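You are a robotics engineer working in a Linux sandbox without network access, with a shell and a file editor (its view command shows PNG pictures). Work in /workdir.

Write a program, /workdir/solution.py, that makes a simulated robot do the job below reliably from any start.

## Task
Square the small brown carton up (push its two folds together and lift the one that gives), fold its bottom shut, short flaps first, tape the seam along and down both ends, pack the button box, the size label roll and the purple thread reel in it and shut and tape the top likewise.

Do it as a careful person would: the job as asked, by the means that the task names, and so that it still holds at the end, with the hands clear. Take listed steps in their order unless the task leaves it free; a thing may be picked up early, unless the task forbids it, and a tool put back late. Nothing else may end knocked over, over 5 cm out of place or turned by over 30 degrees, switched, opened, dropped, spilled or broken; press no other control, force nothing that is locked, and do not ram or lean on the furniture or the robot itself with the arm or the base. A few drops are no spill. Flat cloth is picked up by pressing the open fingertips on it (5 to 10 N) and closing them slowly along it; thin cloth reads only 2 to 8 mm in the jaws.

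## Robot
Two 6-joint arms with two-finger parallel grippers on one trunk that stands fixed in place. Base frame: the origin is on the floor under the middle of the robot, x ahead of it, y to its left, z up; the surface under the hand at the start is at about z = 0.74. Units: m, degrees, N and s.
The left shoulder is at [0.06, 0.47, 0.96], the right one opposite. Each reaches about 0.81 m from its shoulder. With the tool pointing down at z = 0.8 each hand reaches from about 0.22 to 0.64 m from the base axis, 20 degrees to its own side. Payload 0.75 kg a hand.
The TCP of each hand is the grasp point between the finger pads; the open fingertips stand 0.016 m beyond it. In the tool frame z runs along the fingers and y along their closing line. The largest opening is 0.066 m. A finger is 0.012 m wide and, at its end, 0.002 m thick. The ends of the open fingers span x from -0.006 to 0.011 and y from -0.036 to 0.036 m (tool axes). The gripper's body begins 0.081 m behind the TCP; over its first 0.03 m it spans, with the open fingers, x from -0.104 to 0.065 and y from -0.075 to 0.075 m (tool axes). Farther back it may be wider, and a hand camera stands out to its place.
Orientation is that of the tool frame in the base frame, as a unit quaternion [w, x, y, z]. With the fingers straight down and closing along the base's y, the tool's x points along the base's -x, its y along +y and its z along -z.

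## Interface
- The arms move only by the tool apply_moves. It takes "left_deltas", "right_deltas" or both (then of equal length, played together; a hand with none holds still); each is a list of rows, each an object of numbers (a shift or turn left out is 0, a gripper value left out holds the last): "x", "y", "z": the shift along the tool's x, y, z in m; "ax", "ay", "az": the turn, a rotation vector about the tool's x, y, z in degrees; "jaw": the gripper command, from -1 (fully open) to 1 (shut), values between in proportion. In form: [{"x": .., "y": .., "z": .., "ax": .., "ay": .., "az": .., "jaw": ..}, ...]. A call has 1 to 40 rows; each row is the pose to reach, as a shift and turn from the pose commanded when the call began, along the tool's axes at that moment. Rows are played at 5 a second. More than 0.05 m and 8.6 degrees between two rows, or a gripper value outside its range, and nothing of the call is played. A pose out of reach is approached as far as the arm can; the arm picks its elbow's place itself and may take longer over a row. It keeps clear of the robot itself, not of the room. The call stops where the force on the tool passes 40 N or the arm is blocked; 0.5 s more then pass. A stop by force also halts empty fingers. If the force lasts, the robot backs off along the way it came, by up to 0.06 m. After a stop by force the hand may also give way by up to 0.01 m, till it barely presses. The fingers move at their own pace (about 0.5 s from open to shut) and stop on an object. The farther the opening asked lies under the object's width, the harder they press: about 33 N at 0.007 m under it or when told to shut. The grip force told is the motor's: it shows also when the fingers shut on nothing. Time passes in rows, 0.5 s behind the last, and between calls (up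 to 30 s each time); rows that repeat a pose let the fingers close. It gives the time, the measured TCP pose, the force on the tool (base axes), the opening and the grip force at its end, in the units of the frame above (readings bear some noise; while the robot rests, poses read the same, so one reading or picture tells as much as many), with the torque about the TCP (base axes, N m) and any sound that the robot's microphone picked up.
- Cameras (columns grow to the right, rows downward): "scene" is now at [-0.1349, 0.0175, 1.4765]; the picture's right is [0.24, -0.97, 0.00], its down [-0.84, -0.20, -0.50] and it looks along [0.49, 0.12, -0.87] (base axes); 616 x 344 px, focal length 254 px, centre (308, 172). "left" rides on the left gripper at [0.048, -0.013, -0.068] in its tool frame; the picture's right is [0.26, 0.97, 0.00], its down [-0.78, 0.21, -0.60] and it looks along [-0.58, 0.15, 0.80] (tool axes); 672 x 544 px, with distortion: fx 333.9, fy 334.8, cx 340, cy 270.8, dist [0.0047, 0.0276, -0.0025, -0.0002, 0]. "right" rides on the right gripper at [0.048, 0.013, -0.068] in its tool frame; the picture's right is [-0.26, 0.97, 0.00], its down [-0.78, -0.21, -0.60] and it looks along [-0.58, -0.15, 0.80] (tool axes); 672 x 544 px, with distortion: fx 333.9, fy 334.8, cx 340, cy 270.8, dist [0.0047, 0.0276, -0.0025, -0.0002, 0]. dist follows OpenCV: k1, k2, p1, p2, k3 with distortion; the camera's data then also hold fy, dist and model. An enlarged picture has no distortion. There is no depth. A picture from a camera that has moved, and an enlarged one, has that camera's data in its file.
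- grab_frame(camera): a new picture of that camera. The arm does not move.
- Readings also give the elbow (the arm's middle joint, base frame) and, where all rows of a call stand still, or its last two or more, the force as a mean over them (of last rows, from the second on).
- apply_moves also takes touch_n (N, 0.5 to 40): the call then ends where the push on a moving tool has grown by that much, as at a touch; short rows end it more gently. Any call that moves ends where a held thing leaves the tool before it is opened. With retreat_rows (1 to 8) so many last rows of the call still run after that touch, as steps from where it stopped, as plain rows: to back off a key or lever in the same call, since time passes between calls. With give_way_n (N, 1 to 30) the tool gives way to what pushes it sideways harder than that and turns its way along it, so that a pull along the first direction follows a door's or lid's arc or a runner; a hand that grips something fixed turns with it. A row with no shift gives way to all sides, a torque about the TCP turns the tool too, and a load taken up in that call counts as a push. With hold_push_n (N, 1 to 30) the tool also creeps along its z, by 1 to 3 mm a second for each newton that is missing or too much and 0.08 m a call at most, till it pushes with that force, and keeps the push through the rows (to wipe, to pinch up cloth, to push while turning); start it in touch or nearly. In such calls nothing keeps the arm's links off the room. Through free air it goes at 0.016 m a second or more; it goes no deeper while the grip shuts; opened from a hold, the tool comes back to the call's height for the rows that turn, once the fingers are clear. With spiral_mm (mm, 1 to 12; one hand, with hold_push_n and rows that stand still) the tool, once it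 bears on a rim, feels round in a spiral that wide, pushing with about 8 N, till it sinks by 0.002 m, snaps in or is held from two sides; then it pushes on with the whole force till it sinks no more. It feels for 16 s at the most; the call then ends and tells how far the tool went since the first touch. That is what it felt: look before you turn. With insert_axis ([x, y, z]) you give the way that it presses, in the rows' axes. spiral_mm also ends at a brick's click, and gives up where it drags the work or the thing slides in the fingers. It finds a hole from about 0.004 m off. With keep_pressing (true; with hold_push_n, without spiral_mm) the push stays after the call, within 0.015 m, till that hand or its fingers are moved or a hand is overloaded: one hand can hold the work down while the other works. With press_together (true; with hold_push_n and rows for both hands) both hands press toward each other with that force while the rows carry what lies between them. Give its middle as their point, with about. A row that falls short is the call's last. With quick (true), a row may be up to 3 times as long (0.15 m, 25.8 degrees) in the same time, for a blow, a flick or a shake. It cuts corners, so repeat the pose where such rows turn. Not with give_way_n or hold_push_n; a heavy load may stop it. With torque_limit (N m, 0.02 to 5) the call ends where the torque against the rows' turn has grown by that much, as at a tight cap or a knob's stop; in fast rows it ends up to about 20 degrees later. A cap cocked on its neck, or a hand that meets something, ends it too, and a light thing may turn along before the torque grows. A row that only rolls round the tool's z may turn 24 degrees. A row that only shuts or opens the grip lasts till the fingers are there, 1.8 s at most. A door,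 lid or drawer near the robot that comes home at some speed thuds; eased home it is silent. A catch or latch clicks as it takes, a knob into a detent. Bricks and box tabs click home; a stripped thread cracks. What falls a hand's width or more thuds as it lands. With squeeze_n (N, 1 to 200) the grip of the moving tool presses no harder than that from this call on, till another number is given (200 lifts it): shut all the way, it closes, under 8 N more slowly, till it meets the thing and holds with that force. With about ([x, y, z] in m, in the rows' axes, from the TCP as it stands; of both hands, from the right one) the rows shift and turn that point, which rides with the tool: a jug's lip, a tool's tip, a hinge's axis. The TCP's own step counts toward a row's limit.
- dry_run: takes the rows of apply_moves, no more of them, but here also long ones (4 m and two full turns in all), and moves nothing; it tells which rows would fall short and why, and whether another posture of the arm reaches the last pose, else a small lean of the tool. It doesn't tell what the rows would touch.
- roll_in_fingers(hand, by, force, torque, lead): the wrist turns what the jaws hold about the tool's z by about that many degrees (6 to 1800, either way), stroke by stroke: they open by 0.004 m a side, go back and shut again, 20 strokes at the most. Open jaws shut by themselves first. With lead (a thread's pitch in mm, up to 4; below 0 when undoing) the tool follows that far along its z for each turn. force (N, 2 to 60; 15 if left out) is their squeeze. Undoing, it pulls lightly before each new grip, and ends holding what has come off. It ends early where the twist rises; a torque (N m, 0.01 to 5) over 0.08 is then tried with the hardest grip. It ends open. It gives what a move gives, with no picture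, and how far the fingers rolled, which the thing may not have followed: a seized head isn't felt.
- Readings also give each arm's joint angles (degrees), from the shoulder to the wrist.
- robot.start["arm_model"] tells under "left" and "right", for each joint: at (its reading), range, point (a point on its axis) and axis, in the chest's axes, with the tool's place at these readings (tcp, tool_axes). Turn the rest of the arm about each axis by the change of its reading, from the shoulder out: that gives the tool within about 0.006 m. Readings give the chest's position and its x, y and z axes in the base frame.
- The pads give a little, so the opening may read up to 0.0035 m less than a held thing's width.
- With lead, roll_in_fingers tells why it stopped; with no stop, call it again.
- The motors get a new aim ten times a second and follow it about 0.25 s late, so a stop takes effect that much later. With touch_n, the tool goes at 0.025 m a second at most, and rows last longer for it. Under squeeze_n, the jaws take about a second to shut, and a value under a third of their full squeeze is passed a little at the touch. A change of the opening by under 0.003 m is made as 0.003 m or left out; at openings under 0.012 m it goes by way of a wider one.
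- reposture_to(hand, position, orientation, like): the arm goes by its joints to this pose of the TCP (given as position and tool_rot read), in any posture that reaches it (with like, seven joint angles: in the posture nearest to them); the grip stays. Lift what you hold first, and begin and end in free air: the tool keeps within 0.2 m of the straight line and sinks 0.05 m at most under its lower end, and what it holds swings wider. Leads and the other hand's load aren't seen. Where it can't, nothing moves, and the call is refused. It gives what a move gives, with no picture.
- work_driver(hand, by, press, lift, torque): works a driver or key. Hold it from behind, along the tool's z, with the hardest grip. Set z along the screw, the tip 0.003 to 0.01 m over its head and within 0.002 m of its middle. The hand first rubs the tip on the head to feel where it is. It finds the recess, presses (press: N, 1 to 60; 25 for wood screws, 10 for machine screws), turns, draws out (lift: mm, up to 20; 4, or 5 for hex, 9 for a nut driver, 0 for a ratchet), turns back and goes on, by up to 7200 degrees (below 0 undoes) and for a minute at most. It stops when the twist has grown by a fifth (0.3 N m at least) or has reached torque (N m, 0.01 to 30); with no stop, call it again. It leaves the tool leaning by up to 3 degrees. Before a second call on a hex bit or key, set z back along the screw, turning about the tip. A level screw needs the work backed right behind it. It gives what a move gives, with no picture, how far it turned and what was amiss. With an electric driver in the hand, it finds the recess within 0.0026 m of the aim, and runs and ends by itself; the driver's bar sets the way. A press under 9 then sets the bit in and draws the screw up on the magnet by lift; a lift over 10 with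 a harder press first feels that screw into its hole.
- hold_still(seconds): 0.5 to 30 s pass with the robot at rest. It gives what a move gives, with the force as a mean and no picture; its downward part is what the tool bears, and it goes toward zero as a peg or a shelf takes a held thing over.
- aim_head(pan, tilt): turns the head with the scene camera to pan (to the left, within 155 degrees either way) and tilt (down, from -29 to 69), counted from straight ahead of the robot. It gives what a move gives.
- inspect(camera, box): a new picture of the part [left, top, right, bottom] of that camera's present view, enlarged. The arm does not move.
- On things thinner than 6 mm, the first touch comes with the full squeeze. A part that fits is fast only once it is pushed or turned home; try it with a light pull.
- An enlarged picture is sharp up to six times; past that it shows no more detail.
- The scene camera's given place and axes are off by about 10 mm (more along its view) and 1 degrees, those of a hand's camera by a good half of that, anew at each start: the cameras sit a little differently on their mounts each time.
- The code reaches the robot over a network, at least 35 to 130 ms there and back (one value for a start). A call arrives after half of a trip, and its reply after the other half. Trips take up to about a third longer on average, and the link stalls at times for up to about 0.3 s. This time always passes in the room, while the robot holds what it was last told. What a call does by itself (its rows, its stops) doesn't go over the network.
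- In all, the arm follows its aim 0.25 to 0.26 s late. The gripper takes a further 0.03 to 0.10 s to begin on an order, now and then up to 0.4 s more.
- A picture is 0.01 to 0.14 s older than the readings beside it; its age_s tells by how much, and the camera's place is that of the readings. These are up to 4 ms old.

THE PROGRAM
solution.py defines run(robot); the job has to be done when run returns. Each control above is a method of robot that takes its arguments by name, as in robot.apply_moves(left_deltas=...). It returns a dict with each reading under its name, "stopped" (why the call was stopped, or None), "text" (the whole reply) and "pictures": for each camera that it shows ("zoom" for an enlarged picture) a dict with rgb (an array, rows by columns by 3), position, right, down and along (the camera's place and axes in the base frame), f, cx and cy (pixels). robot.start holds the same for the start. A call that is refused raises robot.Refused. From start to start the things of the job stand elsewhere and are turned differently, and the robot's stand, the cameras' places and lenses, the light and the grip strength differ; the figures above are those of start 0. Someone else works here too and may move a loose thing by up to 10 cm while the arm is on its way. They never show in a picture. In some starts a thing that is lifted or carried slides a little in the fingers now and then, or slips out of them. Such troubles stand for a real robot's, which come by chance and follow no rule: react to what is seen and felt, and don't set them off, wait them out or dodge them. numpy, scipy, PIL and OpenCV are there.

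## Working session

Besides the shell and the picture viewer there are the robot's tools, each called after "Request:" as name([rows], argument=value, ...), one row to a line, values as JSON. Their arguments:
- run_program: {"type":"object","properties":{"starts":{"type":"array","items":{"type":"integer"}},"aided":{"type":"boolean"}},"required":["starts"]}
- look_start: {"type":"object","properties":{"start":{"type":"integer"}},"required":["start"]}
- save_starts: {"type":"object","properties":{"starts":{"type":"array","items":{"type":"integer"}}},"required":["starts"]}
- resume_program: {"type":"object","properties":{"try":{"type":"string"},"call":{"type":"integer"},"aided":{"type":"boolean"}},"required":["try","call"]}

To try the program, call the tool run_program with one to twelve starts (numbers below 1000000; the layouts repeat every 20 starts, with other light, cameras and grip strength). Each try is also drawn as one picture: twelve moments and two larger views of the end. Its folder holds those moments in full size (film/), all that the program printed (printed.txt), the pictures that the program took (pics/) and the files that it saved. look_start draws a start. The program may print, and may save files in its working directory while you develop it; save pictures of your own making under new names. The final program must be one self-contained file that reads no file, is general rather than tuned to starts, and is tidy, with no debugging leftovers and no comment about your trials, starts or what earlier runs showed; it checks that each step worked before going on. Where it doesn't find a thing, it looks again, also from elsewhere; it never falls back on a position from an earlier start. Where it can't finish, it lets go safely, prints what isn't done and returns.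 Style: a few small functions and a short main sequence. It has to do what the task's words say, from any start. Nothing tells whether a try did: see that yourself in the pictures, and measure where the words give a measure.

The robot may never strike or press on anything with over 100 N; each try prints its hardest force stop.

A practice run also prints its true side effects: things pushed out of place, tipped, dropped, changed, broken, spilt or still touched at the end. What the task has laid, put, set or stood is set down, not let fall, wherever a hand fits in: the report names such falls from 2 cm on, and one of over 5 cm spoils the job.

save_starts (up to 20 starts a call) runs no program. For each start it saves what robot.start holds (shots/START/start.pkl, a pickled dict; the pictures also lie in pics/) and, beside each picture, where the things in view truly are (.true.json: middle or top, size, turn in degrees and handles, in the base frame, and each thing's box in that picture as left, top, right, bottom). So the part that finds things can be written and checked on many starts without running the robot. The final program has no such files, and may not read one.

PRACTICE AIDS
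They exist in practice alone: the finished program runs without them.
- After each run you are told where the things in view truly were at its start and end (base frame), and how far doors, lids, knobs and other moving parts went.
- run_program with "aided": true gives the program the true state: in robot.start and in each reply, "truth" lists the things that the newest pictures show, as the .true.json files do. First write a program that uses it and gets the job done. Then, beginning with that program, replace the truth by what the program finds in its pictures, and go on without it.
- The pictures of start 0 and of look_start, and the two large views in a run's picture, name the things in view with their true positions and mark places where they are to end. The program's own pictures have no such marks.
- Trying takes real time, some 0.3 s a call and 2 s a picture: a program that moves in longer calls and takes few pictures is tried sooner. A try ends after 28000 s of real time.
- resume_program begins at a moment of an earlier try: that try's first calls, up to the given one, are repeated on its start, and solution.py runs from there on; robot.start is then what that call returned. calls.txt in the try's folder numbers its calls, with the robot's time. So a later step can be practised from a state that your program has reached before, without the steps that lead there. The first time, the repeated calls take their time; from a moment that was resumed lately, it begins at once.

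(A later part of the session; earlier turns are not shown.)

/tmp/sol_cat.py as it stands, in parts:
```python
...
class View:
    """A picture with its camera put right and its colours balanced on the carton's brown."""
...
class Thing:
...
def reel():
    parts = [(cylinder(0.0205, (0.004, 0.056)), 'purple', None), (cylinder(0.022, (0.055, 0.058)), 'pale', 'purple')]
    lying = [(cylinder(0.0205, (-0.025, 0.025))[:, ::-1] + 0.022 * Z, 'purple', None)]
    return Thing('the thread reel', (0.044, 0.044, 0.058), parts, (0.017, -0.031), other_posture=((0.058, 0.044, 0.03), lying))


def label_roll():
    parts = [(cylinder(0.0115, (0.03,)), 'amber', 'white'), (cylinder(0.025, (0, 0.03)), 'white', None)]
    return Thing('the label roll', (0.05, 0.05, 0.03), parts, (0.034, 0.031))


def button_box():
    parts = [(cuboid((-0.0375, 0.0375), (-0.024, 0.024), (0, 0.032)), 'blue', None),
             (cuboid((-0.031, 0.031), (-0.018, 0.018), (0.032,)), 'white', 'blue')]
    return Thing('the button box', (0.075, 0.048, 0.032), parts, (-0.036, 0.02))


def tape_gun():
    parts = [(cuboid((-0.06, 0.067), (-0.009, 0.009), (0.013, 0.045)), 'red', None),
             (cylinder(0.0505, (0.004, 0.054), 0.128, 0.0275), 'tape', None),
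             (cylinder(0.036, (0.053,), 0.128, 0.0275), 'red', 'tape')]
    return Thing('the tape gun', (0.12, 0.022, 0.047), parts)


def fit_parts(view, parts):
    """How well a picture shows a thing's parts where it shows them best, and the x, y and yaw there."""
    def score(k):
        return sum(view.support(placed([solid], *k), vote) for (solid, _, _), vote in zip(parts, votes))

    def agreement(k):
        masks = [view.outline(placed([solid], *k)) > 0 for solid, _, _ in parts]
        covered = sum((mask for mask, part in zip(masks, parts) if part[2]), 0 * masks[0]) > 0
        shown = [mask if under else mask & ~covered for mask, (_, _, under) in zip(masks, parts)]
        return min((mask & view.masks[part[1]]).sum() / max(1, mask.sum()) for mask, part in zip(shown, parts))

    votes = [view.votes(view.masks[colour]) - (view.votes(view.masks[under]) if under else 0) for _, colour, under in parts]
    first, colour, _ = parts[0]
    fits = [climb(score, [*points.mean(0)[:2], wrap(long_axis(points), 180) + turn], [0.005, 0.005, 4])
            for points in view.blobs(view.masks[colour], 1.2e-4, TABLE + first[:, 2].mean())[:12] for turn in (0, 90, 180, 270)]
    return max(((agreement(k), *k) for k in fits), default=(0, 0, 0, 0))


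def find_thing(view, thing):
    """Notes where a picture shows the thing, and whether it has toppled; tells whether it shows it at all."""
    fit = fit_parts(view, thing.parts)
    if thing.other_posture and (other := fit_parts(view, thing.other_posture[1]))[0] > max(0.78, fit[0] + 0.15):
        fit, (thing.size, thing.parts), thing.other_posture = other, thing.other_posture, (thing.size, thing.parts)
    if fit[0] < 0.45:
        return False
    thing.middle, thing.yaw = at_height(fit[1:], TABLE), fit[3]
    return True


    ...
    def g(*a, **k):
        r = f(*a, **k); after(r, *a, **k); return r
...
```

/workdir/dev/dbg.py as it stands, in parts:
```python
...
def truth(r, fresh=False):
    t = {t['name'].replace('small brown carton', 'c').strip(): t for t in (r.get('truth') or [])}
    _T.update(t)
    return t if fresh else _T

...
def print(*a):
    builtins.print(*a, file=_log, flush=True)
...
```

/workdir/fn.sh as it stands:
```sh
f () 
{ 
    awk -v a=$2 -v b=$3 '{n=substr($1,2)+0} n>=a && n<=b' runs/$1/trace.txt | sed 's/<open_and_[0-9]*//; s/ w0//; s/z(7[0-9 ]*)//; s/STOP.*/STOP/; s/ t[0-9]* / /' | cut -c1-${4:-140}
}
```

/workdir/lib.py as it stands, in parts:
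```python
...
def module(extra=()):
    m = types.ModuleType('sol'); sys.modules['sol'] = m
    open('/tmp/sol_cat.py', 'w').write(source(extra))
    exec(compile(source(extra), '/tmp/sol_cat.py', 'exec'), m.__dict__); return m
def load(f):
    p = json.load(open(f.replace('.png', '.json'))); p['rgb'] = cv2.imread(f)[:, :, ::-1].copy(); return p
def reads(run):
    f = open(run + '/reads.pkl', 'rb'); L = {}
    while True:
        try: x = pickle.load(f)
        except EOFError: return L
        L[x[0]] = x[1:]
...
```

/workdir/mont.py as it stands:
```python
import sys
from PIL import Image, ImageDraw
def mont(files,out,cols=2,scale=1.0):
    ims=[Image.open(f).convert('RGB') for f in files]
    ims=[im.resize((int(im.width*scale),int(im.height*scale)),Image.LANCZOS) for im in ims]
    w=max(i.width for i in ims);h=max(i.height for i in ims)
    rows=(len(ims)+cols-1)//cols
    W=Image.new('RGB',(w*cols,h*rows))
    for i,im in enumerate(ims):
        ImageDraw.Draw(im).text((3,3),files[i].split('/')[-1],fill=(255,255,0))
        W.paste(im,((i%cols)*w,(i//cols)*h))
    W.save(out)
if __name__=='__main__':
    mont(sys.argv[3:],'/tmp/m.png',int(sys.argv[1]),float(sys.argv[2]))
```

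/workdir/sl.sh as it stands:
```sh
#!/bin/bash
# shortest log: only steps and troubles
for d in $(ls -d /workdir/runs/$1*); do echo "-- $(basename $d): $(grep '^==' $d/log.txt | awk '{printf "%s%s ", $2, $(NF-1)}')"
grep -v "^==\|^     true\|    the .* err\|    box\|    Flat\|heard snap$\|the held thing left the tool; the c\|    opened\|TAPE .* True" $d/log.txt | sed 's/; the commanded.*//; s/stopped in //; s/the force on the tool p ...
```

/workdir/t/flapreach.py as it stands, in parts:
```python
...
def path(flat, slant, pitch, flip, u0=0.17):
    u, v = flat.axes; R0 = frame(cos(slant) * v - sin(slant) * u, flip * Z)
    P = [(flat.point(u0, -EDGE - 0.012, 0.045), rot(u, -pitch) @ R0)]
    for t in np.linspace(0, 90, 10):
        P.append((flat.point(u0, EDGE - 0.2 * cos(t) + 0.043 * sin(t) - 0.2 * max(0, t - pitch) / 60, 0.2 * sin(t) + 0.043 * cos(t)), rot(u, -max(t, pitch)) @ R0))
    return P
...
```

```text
truly, at the start (base frame, m): small brown carton middle [0.392, -0.161, 0.742], turned -92.0 degrees; button box middle [0.299, -0.001, 0.756], turned -90.0 degrees; small brown carton inside top [0.35, -0.16, 0.808], turned -92.0 degrees; size label roll middle [0.407, 0.067, 0.755], turned 43.0 degrees; purple thread reel middle [0.492, 0.034, 0.769], turned 34.0 degrees; green thumb knob middle [0.349, 0.21, 0.757], turned -90.0 degrees; blue thumb knob middle [0.401, 0.21, 0.757], turned -90.0 degrees; yellow thumb knob middle [0.453, 0.21, 0.757], turned -90.0 degrees; small brown carton left bottom flap middle [0.316, -0.129, 0.748], turned to 0.0 degrees (shut 90.0, open 0.0); small brown carton left wall middle [0.393, -0.131, 0.748], turned to 2.0 degrees (shut 90.0, open 0.0); tension spring middle [0.349, 0.26, 0.757], turned -90.0 degrees;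 spring peg board middle [0.427, 0.235, 0.747], turned -90.0 degrees; tension spring middle [0.401, 0.26, 0.757], turned -90.0 degrees; red thumb knob middle [0.505, 0.21, 0.757], turned -90.0 degrees; small brown carton back wall middle [0.388, -0.291, 0.75], turned to 178.0 degrees (shut 90.0, open 0.0); small brown carton back bottom flap middle [0.307, -0.288, 0.75], turned to 0.0 degrees (shut 90.0, open 0.0)
truly, at the end (base frame, m): small brown carton middle [0.36, -0.261, 0.79], turned 145.0 degrees; button box middle [0.371, -0.166, 0.763], turned -124.0 degrees; size label roll middle [0.44, -0.209, 0.762], turned 4.0 degrees; purple thread reel middle [0.378, -0.235, 0.772], turned -174.0 degrees; tension spring middle [0.349, 0.26, 0.757], turned -90.0 degrees; eyelet bar middle [0.362, 0.44, 0.75], turned -88.0 degrees; tension spring middle [0.401, 0.26, 0.757], turned -90.0 degrees; green thumb knob middle [0.349, 0.21, 0.757], turned -90.0 degrees; red tape gun middle [0.442, -0.474, 0.769], turned 6.0 degrees; blue thumb knob middle [0.401, 0.21, 0.757], turned -90.0 degrees; tension spring middle [0.453, 0.26, 0.757], turned -90.0 degrees; spring peg board middle [0.427, 0.235, 0.747], turned -90.0 degrees; yellow t-shirt middle [0.436, -0.707, 0.763], its own corners (two of the hem, then the upper outer ends) [[0.347, -0.727, 0.742], [0.417, -0.786, 0.755], [0.491, -0.795, 0.751], [0.401, -0.606, 0.741]], the middle of its top edge [0.543, -0.74, 0.754], 24% lying open; yellow thumb knob middle [0.453, 0.21, 0.757], turned -90.0 degrees; small brown carton front top flap middle [0.379, -0.234, 0.838], turned to 90.2 degrees (shut 90.0, open 0.0); small brown carton left top flap middle [0.449, -0.243, 0.834], turned to 90.2 degrees (shut 90.0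, open 0.0)
truly, parts that move: small brown carton left bottom flap turns from 90 (shut) to 0 (open) degrees: 0 at the start, 0 to 144.8 on the way, 89.7 at the end; small brown carton left wall turns from 90 (shut) to 0 (open) degrees: 2 at the start, 2 to 133.7 on the way, 88.2 at the end; small brown carton back wall turns from 90 (shut) to 0 (open) degrees: 178 at the start, 46.3 to 178 on the way, 91.8 at the end; small brown carton back bottom flap turns from 90 (shut) to 0 (open) degrees: 0 at the start, -1.6 to 90.4 on the way, 90 at the end; small brown carton back top flap turns from 90 (shut) to 0 (open) degrees: 0 at the start, -4 to 90.4 on the way, 90.4 at the end; small brown carton front bottom flap turns from 90 (shut) to 0 (open) degrees: 0 at the start, -1.5 to 90.4 on the way, 90 at the end; small brown carton left top flap turns from 90 (shut) to 0 (open) degrees: 0 at the start, -1.6 to 142.3 on the way, 90.2 at the end; small brown carton front top flap turns from 90 (shut) to 0 (open) degrees: 0 at the start, -1.1 to 90.4 on the way, 90.2 at the end

start 28: the program ran to its end; ended at 1748 s after 787 calls; force stops 6, the hardest at 46 N; side effects: none; picture: runs/094_start28/film.png
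truly, at the start (base frame, m): small brown carton middle [0.353, -0.155, 0.742], turned -84.0 degrees; button box middle [0.515, 0.116, 0.756], turned 68.0 degrees; small brown carton inside top [0.311, -0.159, 0.808], turned -84.0 degrees; size label roll middle [0.369, 0.071, 0.755], turned -30.0 degrees; purple thread reel middle [0.497, 0.021, 0.769], turned 119.0 degrees; small brown carton back wall middle [0.366, -0.284, 0.75], turned to 178.0 degrees (shut 90.0, open 0.0); green thumb knob middle [0.349, 0.21, 0.757], turned -90.0 degrees; blue thumb knob middle [0.401, 0.21, 0.757], turned -90.0 degrees; small brown carton back bottom flap middle [0.285, -0.292, 0.75], turned to 0.0 degrees (shut 90.0, open 0.0); small brown carton left wall middle [0.35, -0.125, 0.748], turned to 2.0 degrees (shut 90.0, open 0.0); small brown carton back top flap middle [0.447, -0.276, 0.75], turned to 0.0 degrees (shut 90.0, open 0.0); small brown carton front bottom flap middle [0.272, -0.163, 0.742], turned to 0.0 degrees (shut 90.0, open 0.0); small brown carton left bottom flap middle [0.273, -0.133, 0.748], turned to 0.0 degrees (shut 90.0, open 0.0); yellow thumb knob middle [0.453, 0.21, 0.757], turned -90.0 degrees; small brown carton front top flap middle [0.434, -0.147, 0.742], turned to 0.0 degrees (shut 90.0, open 0.0); small brown carton left top flap middle [0.427, -0.117, 0.748], turned to 0.0 degrees (shut 90.0, open 0.0)
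truly, at the end (base frame, m): small brown carton middle [0.399, -0.102, 0.79], turned -34.0 degrees; button box middle [0.336, -0.118, 0.763], turned 57.0 degrees; small brown carton inside top [0.361, -0.157, 0.748], turned -34.0 degrees; size label roll middle [0.41, -0.154, 0.762], turned -38.0 degrees; purple thread reel middle [0.354, -0.185, 0.773], turned -75.0 degrees; tension spring middle [0.349, 0.26, 0.757], turned -90.0 degrees; eyelet bar middle [0.362, 0.44, 0.75], turned -88.0 degrees; tension spring middle [0.401, 0.26, 0.757], turned -90.0 degrees; green thumb knob middle [0.349, 0.21, 0.757], turned -90.0 degrees; blue thumb knob middle [0.401, 0.21, 0.757], turned -90.0 degrees; tension spring middle [0.453, 0.26, 0.757], turned -90.0 degrees; spring peg board middle [0.427, 0.235, 0.747], turned -90.0 degrees; yellow thumb knob middle [0.453, 0.21, 0.757], turned -90.0 degrees; yellow t-shirt middle [0.436, -0.707, 0.763], its own corners (two of the hem, then the upper outer ends) [[0.347, -0.727, 0.742], [0.417, -0.786, 0.755], [0.491, -0.795, 0.751], [0.401, -0.606, 0.741]], the middle of its top edge [0.543, -0.74, 0.754], 24% lying open; red thumb knob middle [0.505, 0.21, 0.757], turned -90.0 degrees; small brown carton back top flap middle [0.345, -0.186, 0.839], turned to 89.9 degrees (shut 90.0, open 0.0)
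truly, parts that move: small brown carton back wall turns from 90 (shut) to 0 (open) degrees: 178 at the start, 46.7 to 178 on the way, 91 at the end; small brown carton back bottom flap turns from 90 (shut) to 0 (open) degrees: 0 at the start, -1.4 to 90.4 on the way, 89.7 at the end; small brown carton left wall turns from 90 (shut) to 0 (open) degrees: 2 at the start, 2 to 133.3 on the way, 89 at the end; small brown carton back top flap turns from 90 (shut) to 0 (open) degrees: 0 at the start, -2.8 to 90.7 on the way, 89.9 at the end; small brown carton front bottom flap turns from 90 (shut) to 0 (open) degrees: 0 at the start, -1.4 to 90.4 on the way, 89.7 at the end; small brown carton left bottom flap turns from 90 (shut) to 0 (open) degrees: 0 at the start, -1.3 to 145.8 on the way, 89.6 at the end; small brown carton front top flap turns from 90 (shut) to 0 (open) degrees: 0 at the start, -2.3 to 90.4 on the way, 90.4 at the end; small brown carton left top flap turns from 90 (shut) to 0 (open) degrees: 0 at the start, -1.5 to 145 on the way, 90.6 at the end

start 37: the program ran to its end; ended at 1769 s after 739 calls; force stops 0; side effects: none; picture: runs/094_start37/film.png
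truly, at the start (base frame, m): small brown carton middle [0.471, -0.099, 0.742], turned -100.0 degrees; button box middle [0.361, 0.068, 0.756], turned -80.0 degrees; small brown carton inside top [0.429, -0.091, 0.808], turned -100.0 degrees; size label roll middle [0.539, 0.069, 0.755], turned 62.0 degrees; purple thread reel middle [0.444, 0.061, 0.769], turned 21.0 degrees; green thumb knob middle [0.399, 0.21, 0.757], turned -90.0 degrees; blue thumb knob middle [0.451, 0.21, 0.757], turned -90.0 degrees; tension spring middle [0.399, 0.26, 0.757], turned -90.0 degrees; small brown carton back bottom flap middle [0.368, -0.213, 0.75], turned to 0.0 degrees (shut 90.0, open 0.0); tension spring middle [0.451, 0.26, 0.757], turned -90.0 degrees; small brown carton back wall middle [0.448, -0.227, 0.75], turned to 178.0 degrees (shut 90.0, open 0.0); yellow thumb knob middle [0.503, 0.21, 0.757], turned -90.0 degrees; spring peg board middle [0.477, 0.235, 0.747], turned -90.0 degrees; small brown carton left bottom flap middle [0.4, -0.056, 0.748], turned to 0.0 degrees (shut 90.0, open 0.0); small brown carton front bottom flap middle [0.391, -0.085, 0.742], turned to 0.0 degrees (shut 90.0, open 0.0); tension spring middle [0.503, 0.26, 0.757], turned -90.0 degrees
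truly, at the end (base frame, m): small brown carton middle [0.431, -0.058, 0.79], turned -31.0 degrees; button box middle [0.372, -0.077, 0.763], turned -120.0 degrees; small brown carton inside top [0.396, -0.115, 0.748], turned -31.0 degrees; size label roll middle [0.449, -0.106, 0.762], turned -49.0 degrees; purple thread reel middle [0.389, -0.151, 0.774], turned 125.0 degrees; tension spring middle [0.399, 0.26, 0.757], turned -90.0 degrees; eyelet bar middle [0.412, 0.44, 0.75], turned -88.0 degrees; green thumb knob middle [0.399, 0.21, 0.757], turned -90.0 degrees; tension spring middle [0.451, 0.26, 0.757], turned -90.0 degrees; blue thumb knob middle [0.451, 0.21, 0.757], turned -90.0 degrees; tension spring middle [0.503, 0.26, 0.757], turned -90.0 degrees; spring peg board middle [0.477, 0.235, 0.747], turned -90.0 degrees; yellow t-shirt middle [0.486, -0.707, 0.763], its own corners (two of the hem, then the upper outer ends) [[0.397, -0.727, 0.742], [0.467, -0.786, 0.755], [0.541, -0.795, 0.751], [0.451, -0.606, 0.741]], the middle of its top edge [0.593, -0.74, 0.754], 24% lying open; yellow thumb knob middle [0.503, 0.21, 0.757], turned -90.0 degrees; red tape gun middle [0.534, -0.495, 0.769], turned 9.0 degrees; tension spring middle [0.555, 0.26, 0.757], turned -90.0 degrees
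truly, parts that move: small brown carton back bottom flap turns from 90 (shut) to 0 (open) degrees: 0 at the start, -1.8 to 90.4 on the way, 90 at the end; small brown carton back wall turns from 90 (shut) to 0 (open) degrees: 178 at the start, 45.6 to 178 on the way, 92.4 at the end; small brown carton left bottom flap turns from 90 (shut) to 0 (open) degrees: 0 at the start, -1.2 to 147.9 on the way, 89.7 at the end; small brown carton front bottom flap turns from 90 (shut) to 0 (open) degrees: 0 at the start, -0.5 to 90.4 on the way, 90 at the end; small brown carton right bottom flap turns from 90 (shut) to 0 (open) degrees: -0 at the start, -0 to 142.7 on the way, 89.6 at the end; small brown carton back top flap turns from 90 (shut) to 0 (open) degrees: 0 at the start, -1.6 to 90.4 on the way, 89.2 at the end; small brown carton left wall turns from 90 (shut) to 0 (open) degrees: 2 at the start, 2 to 134.4 on the way, 87.6 at the end; small brown carton left top flap turns from 90 (shut) to 0 (open) degrees: 0 at the start, -0.3 to 145.1 on the way, 90.2 at the end
```

```bash
cd /workdir; ./sl.sh 094 130 18
```

```text
-- 094_start22: 0#0 1#8 2#39 3#47 4#48 5#119 6#139 7#192 8#235 9#368 10#382 11#520 12#570 13#612 14#688 end#689 
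    cal 9 6 (2 -7 5) [ 1.2  1.  -0.2] L [-1.5 -0.2  0.8  1.3  1.9  0. ] R [-0.9 -0.4  0.9  2.8 -1.7  0. ]
    drag
  #70 SHORT left hand : row 6 (row 6: the arm would meet the robot's body; short by 0.016 m and 0.0 degrees)
  #85 SHORT left hand : row 2 (row 2: the arm would meet the robot's body; short by 0.007 m and 0.0 degrees)
  #247 DROPPED something slipped out of the fingers
    GRIP False 5 -30
    GRIP False 5 -28
    GRIP True 4 -13
    GRIP True -8 -12
  #465 SHORT right hand : row 1 (row 1: joint 6 at its end (1 is at the shoulder); short by 0.004 m and 1.0 degrees)
  #470 SHORT right hand : row 1 (row 1: joint 6 at its end (1 is at the shoulder); short by 0.029 m and 0.0 degrees)
    GRIP True 2 -12
  #641 heard snap, rip
  #664 heard rip, snap, rip, snap
    GRIP True -8 -11
-- 094_start23: 0#0 1#7 2#38 3#46 4#47 5#114 6#132 7#185 8#216 9#294 10#308 11#428 12#468 13#508 14#588 end#589 
    cal 9 9 (-4 2 10) [0.4 0.4 0. ] L [-0.2 -0.1  0.3 -1.   0.4  0. ] R [-0.7 -0.1  0.7  1.1 -1.3  0. ]
    drag
    GRIP True 5 -6
    GRIP True -5 -7
    GRIP True 5 -6
  #540 heard rip, snap, rip
  #541 heard snap, rip
  #565 heard snap, rip
  #566 heard rip, snap
    GRIP True -11 -9
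-- 094_start24: 0#0 1#7 2#38 3#46 4#47 5#116 6#135 7#191 8#219 9#297 10#313 11#429 12#471 13#498 
    cal 9 9 (6 -1 13) [0.4 0.5 0.6] L [ 0.3  0.1  0.2 -4.4  1.   0. ] R [ 0.4  0.3  0.2  0.1 -3.3  0. ]
    drag
    GRIP True -2 -6
    GRIP True -16 -7
  #304 STOP row 14 (left hand): force at 40 N 
  #421 SHORT right hand : row 1 (row 1: joint 6 at its end (1 is at the shoulder); short by 0.007 m and 1.0 degrees)
  #426 SHORT right hand : row 1 (row 1: joint 6 at its end (1 is at the shoulder); short by 0.01 m and 1.0 degrees)
  #511 DROPPED something slipped out of the fingers
    GRIP True -1 -12
  #567 heard snap, rip
  #573 DROPPED something slipped out of the fingers
FAILED Failed('the tape gun was not found') locate:826 < g:1729 < tidy_gun:1344 < tape:1468 < run_steps:1721
-- 094_start28: 0#0 1#7 2#38 3#46 4#47 5#111 6#129 7#182 8#210 9#296 10#310 11#618 12#661 13#702 14#785 end#786 
    cal 8 9 (-1 -5 8) [ 0.1 -0.3 -0.1] L [ 0.8 -0.3 -0.4 -4.2  0.9  0. ] R [ 1.3 -0.1  0.6 -3.7 -3.5  0. ]
    drag
    GRIP True 5 -13
    HOLD failed
    GRIP True -4 -14
  #409 STOP row 7 (left hand): force at 43 N 
  #410 DROPPED the fingers shut on nothing
  #439 STOP row 3 (left hand): force at 40 N 
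  #440 DROPPED the fingers shut on nothing
  #469 STOP row 1 (left hand): force at 46 N 
  #470 DROPPED the fingers shut on nothing
  #498 STOP row 1 (left hand): force at 44 N 
  #499 DROPPED the fingers shut on nothing
  #526 STOP row 8 (left hand): force at 45 N 
  #526 DROPPED the button box is not where it was
  #552 STOP row 8 (left hand): force at 46 N 
  #552 DROPPED the button box is not where it was
    GRIP True -1 -8
-- 094_start37: 0#0 1#8 2#39 3#47 4#48 5#119 6#138 7#201 8#241 9#396 10#410 11#577 12#627 13#658 14#737 end#738 
    cal 9 8 (6 -2 -7) [ 0.2 -0.   1. ] L [-0.8 -0.3 -0.1 -0.1  2.3  0. ] R [ 0.3 -0.3  0.5 -0.7 -1.4  0. ]
    drag
    GRIP True 12 -11
  #276 heard snap, rip
    TAPE ran False
    GRIP True 11 -9
    GRIP True 10 -11
    GRIP True -2 -9
    GRIP True 15 -14
  #692 heard snap, rip
  #713 heard snap, rip
    GRIP True -2 -11
-- 094_start40: 0#0 1#8 2#39 3#47 4#48 5#122 6#140 7#197 8#223 9#297 10#311 11#449 12#499 13#541 14#614 end#615 
    cal 9 8 (1 -4 -5) [ 0.2  0.6 -1.1] L [ 1.3 -0.   0.6 -3.5  0.1  0. ] R [-1.1 -0.2  0.5  0.7  1.7  0. ]
    drag
    GRIP True -2 -9
    GRIP True -14 -10
  #363 DROPPED something slipped out of the fingers
    GRIP True -1 -17
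  #567 heard rip, snap, rip
  #568 heard snap, rip
  #592 heard snap, rip
    GRIP True -15 -16
-- 094_start41: 0#0 1#8 2#39 3#47 4#48 5#121 6#141 7#199 8#226 9#306 10#321 11#492 12#537 13#575 14#658 end#659 
    cal 9 9 (-5 7 -5) [ 0.5 -0.3 -0.3] L [-0.1  0.1  0.2 -0.1  1.5  0. ] R [-1.5 -0.2  1.1  2.2  1.2  0. ]
    drag
    GRIP True 4 -7
    GRIP True -5 -8
  #455 DROPPED something slipped out of the fingers
    GRIP True 9 -10
  #606 heard rip, snap, rip
  #607 heard snap, rip
  #634 heard snap, rip
    GRIP True -1 -11
-- 094_start51: 0#0 1#8 2#39 3#47 4#48 5#103 6#122 7#185 8#212 9#292 10#308 11#477 12#521 13#547 14#626 end#627 
    cal 8 7 (-3 -1 -2) [ 0.4 -0.5  0.1] L [ 0.8 -0.1  0.2 -2.4 -0.3  0. ] R [-1.4  0.1  0.5  2.2  1.   0. ]
    GRIP True 14 -19
    GRIP True 2 -18
    GRIP True 13 -6
  #576 heard snap, rip
  #602 heard snap, rip
    GRIP True 4 -9
-- 094_start52: 0#0 1#7 2#38 3#46 4#70 5#138 6#155 7#212 8#239 9#314 10#329 11#531 12#572 13#598 14#674 end#675 
    cal 9 9 (-7 6 20) [0.3 0.2 0.7] L [ 1.2  0.1  0.1 -5.  -1.9  0. ] R [ 0.4  0.5  0.1 -1.5 -2.7  0. ]
    drag
    GRIP True 7 -7
    GRIP True -1 -12
    GRIP True 8 -7
  #628 heard snap, rip
  #650 heard snap, rip
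    GRIP True 0 -13
-- 094_start65: 0#0 1#7 2#38 3#46 4#47 5#117 6#136 7#201 8#256 9#342 10#357 11#450 12#506 13#561 14#645 end#646 
    cal 9 7 (15 2 -5) [0.4 0.2 0.8] L [ 1.4  0.2 -0.4 -4.3  0.   0. ] R [ 0.4 -0.2  0.5 -2.5 -0.5  0. ]
    drag
    GRIP True 12 -9
    GRIP True 4 -10
  #323 DROPPED something slipped out of the fingers
    GRIP True 6 -9
  #597 heard rip, snap, rip
  #622 heard snap, rip
    GRIP True -4 -9
-- 094_start67: 0#0 1#8 2#39 3#47 4#48 5#102 6#121 7#196 8#237 9#311 10#325 11#515 12#564 13#605 14#679 end#680 
    cal 9 8 (6 1 -7) [-0.3  0.9 -0.6] L [ 1.2 -0.2  0.4 -4.7  0.   0. ] R [ 0.6 -0.   0.7 -2.7 -0.9  0. ]
    GRIP True -3 -10
    GRIP True -13 -12
  #454 DROPPED the fingers shut on nothing
    GRIP True 0 -8
  #658 heard snap, rip
    GRIP True -10 -12
-- 094_start93: 0#0 1#7 2#38 3#46 4#94 5#199 6#219 7#272 8#309 9#384 10#398 11#515 12#553 13#593 14#759 end#760 
    cal 8 9 (-1 1 1) [0.3 0.7 1.3] L [-0.5 -0.4  0.7 -0.7  0.1  0. ] R [-0.1 -0.1  0.8  0.8 -3.   0. ]
    drag
    GRIP True 11 -11
    GRIP True 2 -10
    GRIP True 13 -12
  #624 heard snap, rip
    GRIP True 4 -8
    TAPE shows False
    GRIP True 14 -13
  #712 heard snap, rip
  #737 heard snap, rip
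    GRIP True 7 -9
```

```bash
cd /workdir && . ./fn.sh; f 094_start24 560 590 230; ls runs/094_start24/pics | tail -8; grep -n "gun" runs/094_start24/log.txt | head -20
```

```text
#560 roll1389<tape_near1425 |R (155 60 980) e(10 6 -4) F(4 -13 -4) w22 ROLLER est(-130 20 5) true(-138 -6 5)
#560 ROLLER at(-128 14 5) cmd(-132 8)
#561 roll1389<tape_near1426 |R (151 62 955) e(9 6 -2) F(1 2 0) w22 ROLLER est(-135 19 -20) true(-142 -7 -20)
#561 ROLLER at(-133 14 -20) cmd(-136 -18)
#562 roll1389<tape_near1429 |R (174 35 957) e(-15 13 -2) F(-9 16 -5) w22 ROLLER est(-102 17 -21) true(-115 -9 -25) HEARD rip
#562 ROLLER at(-100 12 -21) cmd(-78 -17)
#563 roll1389<tape_near1429 |R (174 35 957) e(-16 14 0) F(-8 18 -4) w22 ROLLER est(-102 18 -21) true(-113 -9 -24)
#563 ROLLER at(-100 12 -21) cmd(-76 -18)
#564 roll1389<tape_near1429 |R (176 34 955) e(-14 14 0) F(-7 7 0) w22 ROLLER est(-101 19 -24) true(-114 -8 -29)
#564 ROLLER at(-98 13 -24) cmd(-76 -21)
#565 roll1389<tape_near1429 |R (176 34 949) e(-15 14 2) F(-7 5 2) w22 ROLLER est(-101 20 -30) true(-114 -8 -35)
#565 ROLLER at(-98 14 -30) cmd(-74 -28)
#566 roll1389<tape_near1429 |R (176 34 940) e(-15 14 2) F(-8 5 2) w22 ROLLER est(-100 19 -38) true(-114 -8 -45) HEARD rip
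#566 ROLLER at(-98 14 -38) cmd(-74 -37)
#567 roll1389<tape_near1429 |R (177 34 929) e(-15 14 2) F(-7 4 1) w22 ROLLER est(-100 20 -50) true(-113 -7 -55) HEARD snap, rip
#567 ROLLER at(-98 14 -50) cmd(-74 -48)
#568 roll1389<tape_near1431 |R (189 22 1067) e(6 7 -6) F(0 2 -10) w22 ROLLER est(-149 8 55) true(-166 -6 55) HEARD snap
#568 ROLLER at(-147 3 55) cmd(-150 60)
#569 let_up1382<tape_seam1444 |L (375 -136 857) e(-2 2 -12) F(5 -6 -5)
#570 let_up1383<tape_seam1444 |L (433 -64 900) e(4 1 -9) F(0 1 -4)
#571 park355<tape_seam1445 |L (433 -64 901) e(3 2 -8) F(-2 1 -5)
#572 travel350<park356 |L (269 360 1060) e(-1 0 0) F(4 -3 4)
#573 see_grip1293<put_gun_b1319 |R (356 -312 1055) e(7 8 7) F(-4 0 -2) STOP
#574 grip255<withdraw368 |R (356 -312 1057) e(0 0 2) F(1 0 -2) w66
#575 park355<withdraw370 |R (356 -312 1057) e(0 0 2) F(2 0 -2) w66
#576 travel350<park356 |R (267 -536 1062) e(-3 4 2) F(-2 3 -6) w66
#577 park360<withdraw370
#578 look396<locate819
#579 turn_head381<overview387
#580 turn_head382<overview387
#581 look396<overview388
#582 turn_head381<overview387
#583 turn_head382<overview387
#584 look396<overview388
#585 turn_head381<overview387
#586 turn_head382<overview387
#587 look396<overview388
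#588 wait307
639_scene.json
639_scene.png
640_zoom.json
640_zoom.png
642_scene.json
642_scene.png
643_zoom.json
643_zoom.png
8:    the tape gun (361 -499) -8 err (12 3)
44:    the tape gun (361 -499) -8 err (12 3)
52:    the tape gun (349 -501) -9 err (12 4)
93:    the tape gun (349 -502) -9 err (12 3)
97:    the tape gun (345 -493) -14 err (13 4)
107:FAILED Failed('the tape gun was not found') locate:826 < g:1729 < tidy_gun:1344 < tape:1468 < run_steps:1721
```

View /workdir/runs/094_start24/film.png

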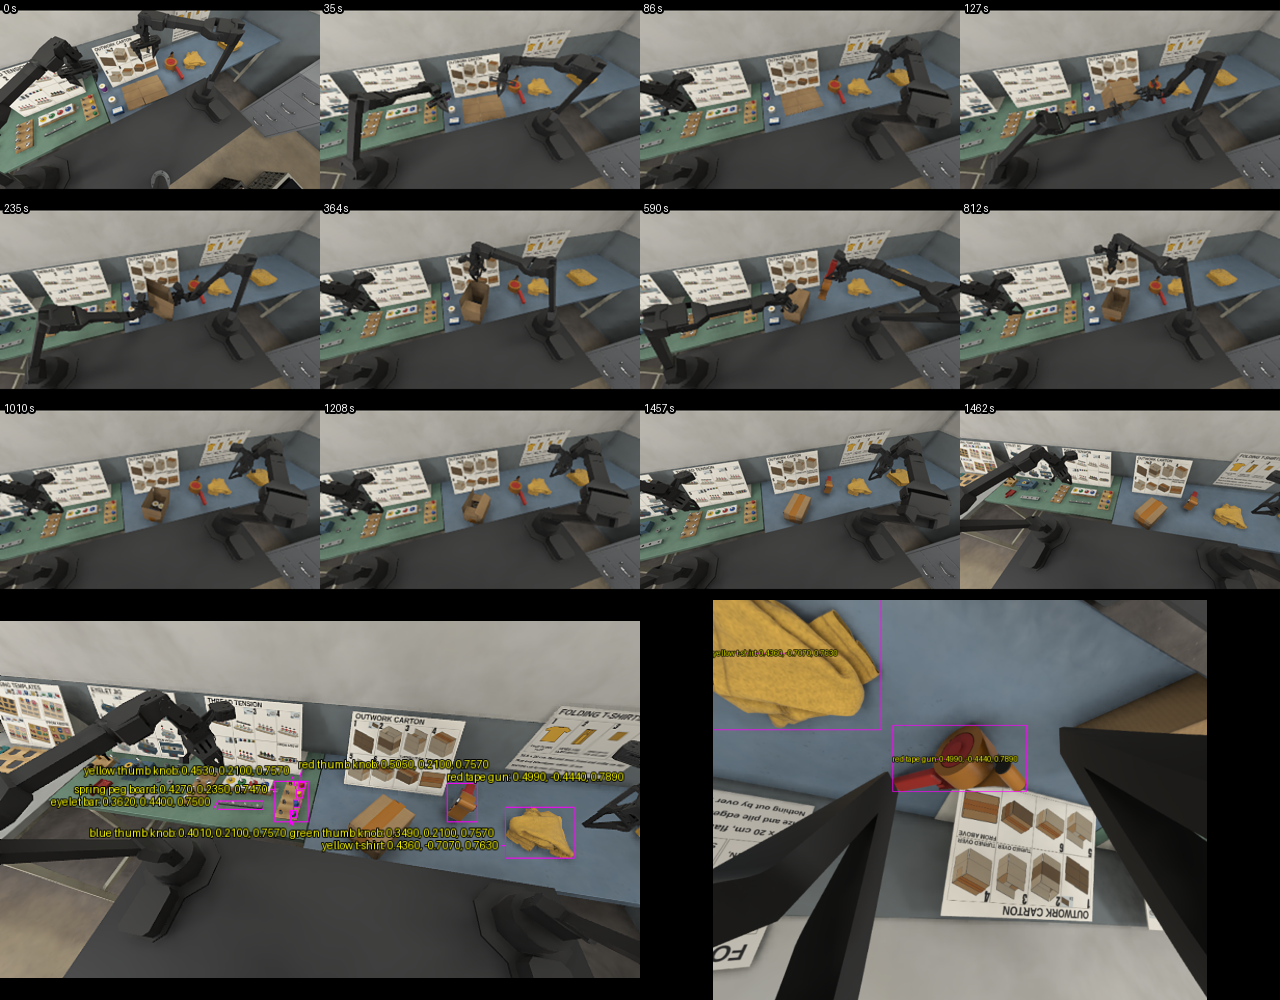

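```bash
cd /workdir && cat > t/gundrop.py <<'E'
import sys,glob,pickle,re,os
for d in sorted(glob.glob('/workdir/runs/0[6-9]*')+glob.glob('/workdir/runs/1*')):
    if not os.path.exists(d+'/reads.pkl') or not os.path.exists(d+'/trace.txt'): continue
    R=[]
    with open(d+'/reads.pkl','rb') as f:
        while True:
            try: R.append(pickle.load(f))
            except Exception: break
    tr={int(l.split()[0][1:]):l for l in open(d+'/trace.txt') if ' t' in l[:10]}
    for i,r in enumerate(R):
        if 'held thing' in str(r[1].get('stopped')):
            l=tr.get(r[0],'')
            w=[q[1].get('right_width') for q in R[max(0,i-3):i] if 'right_width' in q[1]]
            if not w or not 0.017<w[-1]<0.026: continue
            g0=R[i-1][2].get('red tape gun',{}); g=R[min(len(R)-1,i+6)][2].get('red tape gun',{})
            print(os.path.basename(d), r[0], l.split()[2][:28], 'z%.3f'%r[1]['right_position'][2], 'w',w[-1],r[1]['right_width'], 'F',r[1]['right_gripper_force'], g.get('centre'), g.get('yaw'), g.get('tilt'), str(r[1]['stopped'])[:30])
E
python3 t/gundrop.py; . ./fn.sh; f 094_start28 395 415 170;  f 094_start28 520 528 170; grep -n "button box (" runs/094_start28/log.txt | cut -c1-70 | uniq -f1
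```

```text
062_start6 264 roll1152<tape_seam1165 z1.060 w 0.0218 0.0 F 25.7 [0.394, -0.103, 1.037] -95.0 53 stopped in row 10 (right hand)
065_start6 243 see_grip1110<take_gun1135 z1.061 w 0.0218 0.0 F 7.3 [0.576, -0.334, 0.769] 130.0 0 stopped in row 6 (right hand):
074_start6 536 take_gun1150 z0.843 w 0.0218 0.0 F 0.0 [0.517, -0.48, 0.769] 5.0 0 stopped in row 8 (right hand):
078_start3 457 travel326<take_gun1169 z0.890 w 0.0219 0.0 F 23.1 [0.503, -0.529, 0.769] 19.0 0 stopped in row 8 (right hand):
082_start33 787 travel341<put_gun_b1211 z1.104 w 0.022 0.0 F 18.4 [0.51, -0.651, 0.769] 102.0 0 stopped in row 14 (right hand)
087_start45 820 see_grip1203<take_gun1224 z1.068 w 0.0217 0.0 F 25.6 [0.624, -0.56, 0.789] 128.0 90 stopped in row 6 (right hand):
089_start12 936 travel344<put_gun_b1242 z1.138 w 0.0223 0.0 F 17.3 [0.568, -0.617, 0.769] 111.0 0 stopped in row 5 (right hand):
089_start12 977 take_gun1233<tape1392 z0.845 w 0.0219 0.0 F 16.8 [0.436, -0.592, 0.769] 2.0 0 stopped in row 8 (right hand):
089_start7 476 take_gun1233<tape1392 z0.820 w 0.022 0.0 F 20.3 [0.476, -0.315, 0.769] 2.0 0 stopped in row 7 (right hand):
092_start36 235 take_gun1311<tape1464 z0.835 w 0.0219 0.0 F 26.0 [0.419, -0.5, 0.769] 28.0 0 stopped in row 8 (right hand):
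094_start22 247 travel350<take_gun1314 z0.886 w 0.0218 0.0 F 15.8 [0.499, -0.403, 0.769] 30.0 0 stopped in row 6 (right hand):
094_start24 511 take_gun1313<tape1466 z0.839 w 0.0224 0.0 F 25.6 [0.427, -0.505, 0.769] -15.0 0 stopped in row 8 (right hand):
094_start24 573 see_grip1293<put_gun_b1319 z1.065 w 0.0221 0.0 F 25.6 [0.499, -0.444, 0.789] 150.0 90 stopped in row 18 (right hand)
094_start28 767 settle338<put_gun_b1323 z0.834 w 0.0218 0.0 F 25.1 [0.514, -0.508, 0.769] 18.0 0 stopped in row 1 (right hand):
094_start65 323 put_gun_b1324<tape1467 z0.812 w 0.0217 0.0 F 25.8 [0.425, -0.478, 0.769] 27.0 0 stopped in row 7 (right hand):
#395 turn_head382<overview387
#396 look396<overview388
#397 look396<locate823
#398 turn_head381<locate824
#399 turn_head382<locate824
#400 look396<free_plac1532
#401 travel350<pick_up1507 |L (476 386 988) e(-3 -1 -6) F(-12 0 -3) w66
#402 travel350<pick_up1507 |L (494 396 968) e(-4 -1 -7) F(-12 1 -4) w66
#403 pick_up1508<set_aside1558 |L (494 397 810) e(-3 0 -6) F(1 0 3) w66
#404 settle338<pick_up1509 |L (494 397 811) e(-4 1 -5) F(-5 0 -1) w66
#405 settle338<pick_up1509 |L (497 397 814) e(-1 1 -2) F(-7 0 0) w66
#406 settle338<pick_up1509 |L (498 397 816) e(0 0 0) F(-8 2 0) w66
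#407 look396<has_moved832
#408 pick_up1510<set_aside1558 |L (500 396 775) e(2 0 19) F(-4 1 26) w66
#409 grip255<take260 |L (495 405 776) e(-3 9 20) F(-3 0 0) w36 STOP
#410 grip255<take260 |L (502 395 776) e(7 -10 0) F(9 -6 -3) w4
#411 grip255<withdraw368 |L (497 404 776) e(2 -1 0) F(7 -1 -2) w66
#412 park355<withdraw370 |L (493 405 916) e(-2 1 0) F(0 0 -5) w66
#413 travel350<park356 |L (290 358 1060) e(-2 0 2) F(6 -1 4) w66
#414 travel350<park356 |L (268 361 1061) e(-2 1 1) F(6 -1 4) w66
#415 park360<withdraw370
#520 look396<free_plac1532
#521 travel350<pick_up1507 |L (491 396 968) e(-5 2 -7) F(-10 0 -2) w66
#522 pick_up1508<set_aside1558 |L (491 395 812) e(-5 1 -4) F(1 -1 3) w66
#523 settle338<pick_up1509 |L (493 396 813) e(-2 2 -3) F(-9 2 2) w66
#524 settle338<pick_up1509 |L (496 393 816) e(0 -1 0) F(-9 2 2) w66
#525 look396<has_moved832
#526 pick_up1510<set_aside1558 |L (497 393 781) e(1 -2 25) F(0 0 4) w66 STOP
#527 park355<withdraw370 |L (496 394 921) e(-1 1 0) F(1 0 -6) w66
#528 travel350<park356 |L (268 361 1061) e(-2 1 1) F(5 0 4) w66
9:    the button box (481 405) 137 err (-34 289)
64:    the button box (505 403) 218 err (-10 287)
69:    the button box (507 403) 217 err (-8 287)
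76:    the button box (506 403) 218 err (-9 287)
78:    the button box (489 405) 304 err (-26 289)
81:    the button box (505 403) 218 err (-10 287)
83:    the button box (490 404) 302 err (-25 288)
86:    the button box (506 403) 219 err (-9 287)
88:    the button box (506 403) 218 err (-9 287)
91:    the button box (485 405) 133 err (-30 289)
93:    the button box (490 403) 303 err (-25 287)
96:    the button box (505 403) 218 err (-10 287)
101:    the button box (482 405) 138 err (-33 289)
103:    the button box (521 119) 248 err (6 3)
104:    the button box (292 43) 240 err (6 2)
```

```bash
cd /workdir && cat t/pic.py; sed -n 1,12p runs/094_start28/log.txt | cut -c1-150; . ./fn.sh; f 094_start28 38 47; cat lib.py
```

```text
"""pic.py RUN call... -> file names of the zoom pictures taken in these calls (my numbering)"""
import sys, glob, os
run = sorted(glob.glob('/workdir/runs/%s*' % sys.argv[1]))[0]
looks = [int(l.split()[0][1:]) for l in open(run + '/trace.txt') if ' look' in l]
files = sorted(glob.glob(run + '/pics/*_zoom.png'), key=lambda f: int(os.path.basename(f).split('_')[0]))
files = files[-len(looks):]
for c in map(int, sys.argv[2:]):
    k = min(range(len(looks)), key=lambda i: abs(looks[i] - c)); print(files[k])
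== 0 survey #0 t=0
     true (353 -155 742) yaw -84.0 tilt 0 z [0.74, 0.743];baw=178.0 lw=2.0
== 1 calibrate #7 t=10
    cal 8 9 (-1 -5 8) [ 0.1 -0.3 -0.1] L [ 0.8 -0.3 -0.4 -4.2  0.9  0. ] R [ 1.3 -0.1  0.6 -3.7 -3.5  0. ]
     true (353 -155 742) yaw -84.0 tilt 0 z [0.74, 0.743];baw=178.0 lw=2.0
== 2 find_everything #38 t=49
    Flat (359 -154) yaw -83.9 err (6 1) 0.1
    the tape gun (451 -484) -5 err (12 0)
    the button box (481 405) 137 err (-34 289)
    the thread reel (504 25) 270 err (7 4)
    the label roll (375 74) 300 err (6 3)
     true (353 -155 742) yaw -84.0 tilt 0 z [0.74, 0.743];baw=178.0 lw=2.0
#38 travel350<park356 |L (267 363 1058) e(-3 3 -2) F(0 2 -5) |R (267 -539 1059) e(-3 1 -1) F(4 -3 3) w0
#39 turn_head381<overview387
#40 turn_head382<overview387
#41 look396<overview388
#42 look396<see_flat838
#43 look396<locate819
#44 look396<locate819
#45 look396<locate819
#46 look396<locate819
#47 look396<see_flat838
"""offline helpers: loads src/*.py as one module"""
import glob, json, pickle, numpy as np, cv2, types, sys
def source(extra=()):
    return '\n'.join(open(f).read() for f in sorted(glob.glob('/workdir/src/*.py')) + list(extra))
def module(extra=()):
    m = types.ModuleType('sol'); sys.modules['sol'] = m
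    open('/tmp/sol_cat.py', 'w').write(source(extra))
    exec(compile(source(extra), '/tmp/sol_cat.py', 'exec'), m.__dict__); return m
def load(f):
    p = json.load(open(f.replace('.png', '.json'))); p['rgb'] = cv2.imread(f)[:, :, ::-1].copy(); return p
def reads(run):
    f = open(run + '/reads.pkl', 'rb'); L = {}
    while True:
        try: x = pickle.load(f)
        except EOFError: return L
        L[x[0]] = x[1:]
def draw(view, solids, colour=(0, 255, 0), im=None):
    im = np.ascontiguousarray(np.asarray(view.picture['rgb'])[:, :, ::-1]) if im is None else im
    for s in solids: cv2.polylines(im, [cv2.convexHull((16 * view.project(s)).astype(np.int32))], True, colour, 1, cv2.LINE_AA, 4)
    return im
def grid(ims, cols, scale=1.0, out='/tmp/m.png'):
    ims = [cv2.resize(i, None, fx=scale, fy=scale, interpolation=cv2.INTER_AREA) for i in ims]
    h = max(i.shape[0] for i in ims); w = max(i.shape[1] for i in ims)
    W = np.zeros((h * ((len(ims) + cols - 1) // cols), w * cols, 3), np.uint8)
    for k, i in enumerate(ims): W[k // cols * h:k // cols * h + i.shape[0], k % cols * w:k % cols * w + i.shape[1]] = i
    cv2.imwrite(out, W)
np.set_printoptions(suppress=True, linewidth=200, precision=4)
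```

```bash
cd /workdir && python3 mont.py 2 1 $(python3 t/pic.py 094_start28 41 44) && cat > t/ident.py <<'E'
"""all candidates of each thing in the overview pictures of runs"""
import sys; sys.path.insert(0,'/workdir')
from lib import *
import os, subprocess
m=module()
N={'the thread reel': 'purple thread reel', 'the label roll': 'size label roll', 'the button box': 'button box', 'the tape gun': 'red tape gun'}
def cands(view, parts):
    src=open('/tmp/sol_cat.py').read()
    a=src.index('def fit_parts'); b=src.index('def find_thing')
    g=dict(vars(m)); exec(src[a:b].replace('return max(((agreement(k), *k) for k in fits), default=(0, 0, 0, 0))','return [(agreement(k), *k) for k in fits]'),g)
    return g['fit_parts'](view,parts)
for pre in sys.argv[1:]:
  for run in sorted(glob.glob('/workdir/runs/%s*'%pre)):
    R=reads(run); T=open(run+'/trace.txt').read().split('\n')
    looks=[int(l.split()[0][1:]) for l in T if ' look' in l]
    files=sorted(glob.glob(run+'/pics/*_zoom.png'), key=lambda f:int(os.path.basename(f).split('_')[0]))[-len(looks):]
    ov=[int(l.split()[0][1:]) for l in T if ' look' in l and 'overview' in l]
    n=[k for k in ov if k>30][0]
    r=R[n]; view=m.View(load(files[looks.index(n)]), r[3], r[4]); truth=R[n+5][1]; s=os.path.basename(run)
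    for th in (m.tape_gun(), m.button_box(), m.reel(), m.label_roll()):
        t=truth.get(N[th.name]); c=np.array(t['handles'][0] if 'handles' in t else t['centre'])[:2]
        C=cands(view, th.parts)
        good=max([k[0] for k in C if np.hypot(*(np.array(k[1:3])-c))<0.03],default=0)
        bad=max([k for k in C if np.hypot(*(np.array(k[1:3])-c))>0.06],default=(0,0,0))
        s+=' | %s %.2f/%.2f'%(th.name.split()[-1],good,bad[0])+(' @%d,%d'%(bad[1]*1000,bad[2]*1000) if bad[0]>0.3 else '')
    print(s)
E
python3 t/ident.py 094 092 091
```

```text
094_start22 | gun 0.88/0.14 | box 0.66/0.24 | reel 0.85/0.00 | roll 0.57/0.00
094_start23 | gun 0.88/0.00 | box 0.80/0.02 | reel 0.87/0.00 | roll 0.75/0.04
094_start24 | gun 0.88/0.16 | box 0.72/0.02 | reel 0.84/0.00 | roll 0.71/0.05
094_start28 | gun 0.90/0.16 | box 0.56/0.04 | reel 0.88/0.00 | roll 0.70/0.04
094_start37 | gun 0.89/0.00 | box 0.72/0.02 | reel 0.85/0.00 | roll 0.66/0.07
094_start40 | gun 0.89/0.13 | box 0.80/0.02 | reel 0.88/0.00 | roll 0.71/0.02
094_start41 | gun 0.88/0.00 | box 0.74/0.02 | reel 0.84/0.00 | roll 0.69/0.04
094_start51 | gun 0.90/0.15 | box 0.79/0.00 | reel 0.88/0.00 | roll 0.72/0.03
094_start52 | gun 0.88/0.00 | box 0.68/0.16 | reel 0.82/0.00 | roll 0.64/0.04
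094_start65 | gun 0.90/0.15 | box 0.62/0.02 | reel 0.84/0.00 | roll 0.65/0.04
094_start67 | gun 0.91/0.14 | box 0.79/0.00 | reel 0.90/0.00 | roll 0.70/0.00
094_start93 | gun 0.81/0.12 | box 0.77/0.20 | reel 0.86/0.00 | roll 0.69/0.04
092_start31 | gun 0.88/0.15 | box 0.72/0.00 | reel 0.87/0.00 | roll 0.59/0.00
092_start32 | gun 0.87/0.16 | box 0.64/0.16 | reel 0.84/0.00 | roll 0.62/0.09
092_start34 | gun 0.88/0.00 | box 0.60/0.48 @540,354 | reel 0.85/0.00 | roll 0.65/0.18
092_start35 | gun 0.88/0.00 | box 0.73/0.02 | reel 0.84/0.00 | roll 0.68/0.02
092_start36 | gun 0.88/0.14 | box 0.75/0.03 | reel 0.85/0.00 | roll 0.72/0.03
092_start38 | gun 0.87/0.00 | box 0.65/0.02 | reel 0.83/0.00 | roll 0.67/0.04
092_start39 | gun 0.89/0.16 | box 0.78/0.00 | reel 0.89/0.00 | roll 0.68/0.02
092_start73 | gun 0.93/0.00 | box 0.68/0.16 | reel 0.81/0.00 | roll 0.64/0.05
091_start10 | gun 0.88/0.15 | box 0.71/0.02 | reel 0.83/0.00 | roll 0.64/0.22
091_start12 | gun 0.88/0.17 | box 0.72/0.17 | reel 0.85/0.00 | roll 0.68/0.24
091_start13 | gun 0.92/0.00 | box 0.75/0.18 | reel 0.82/0.00 | roll 0.69/0.25
091_start6 | gun 0.88/0.13 | box 0.70/0.02 | reel 0.85/0.00 | roll 0.66/0.04
091_start7 | gun 0.89/0.14 | box 0.83/0.00 | reel 0.88/0.00 | roll 0.71/0.00
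091_start9 | gun 0.90/0.16 | box 0.77/0.00 | reel 0.86/0.00 | roll 0.66/0.00
```

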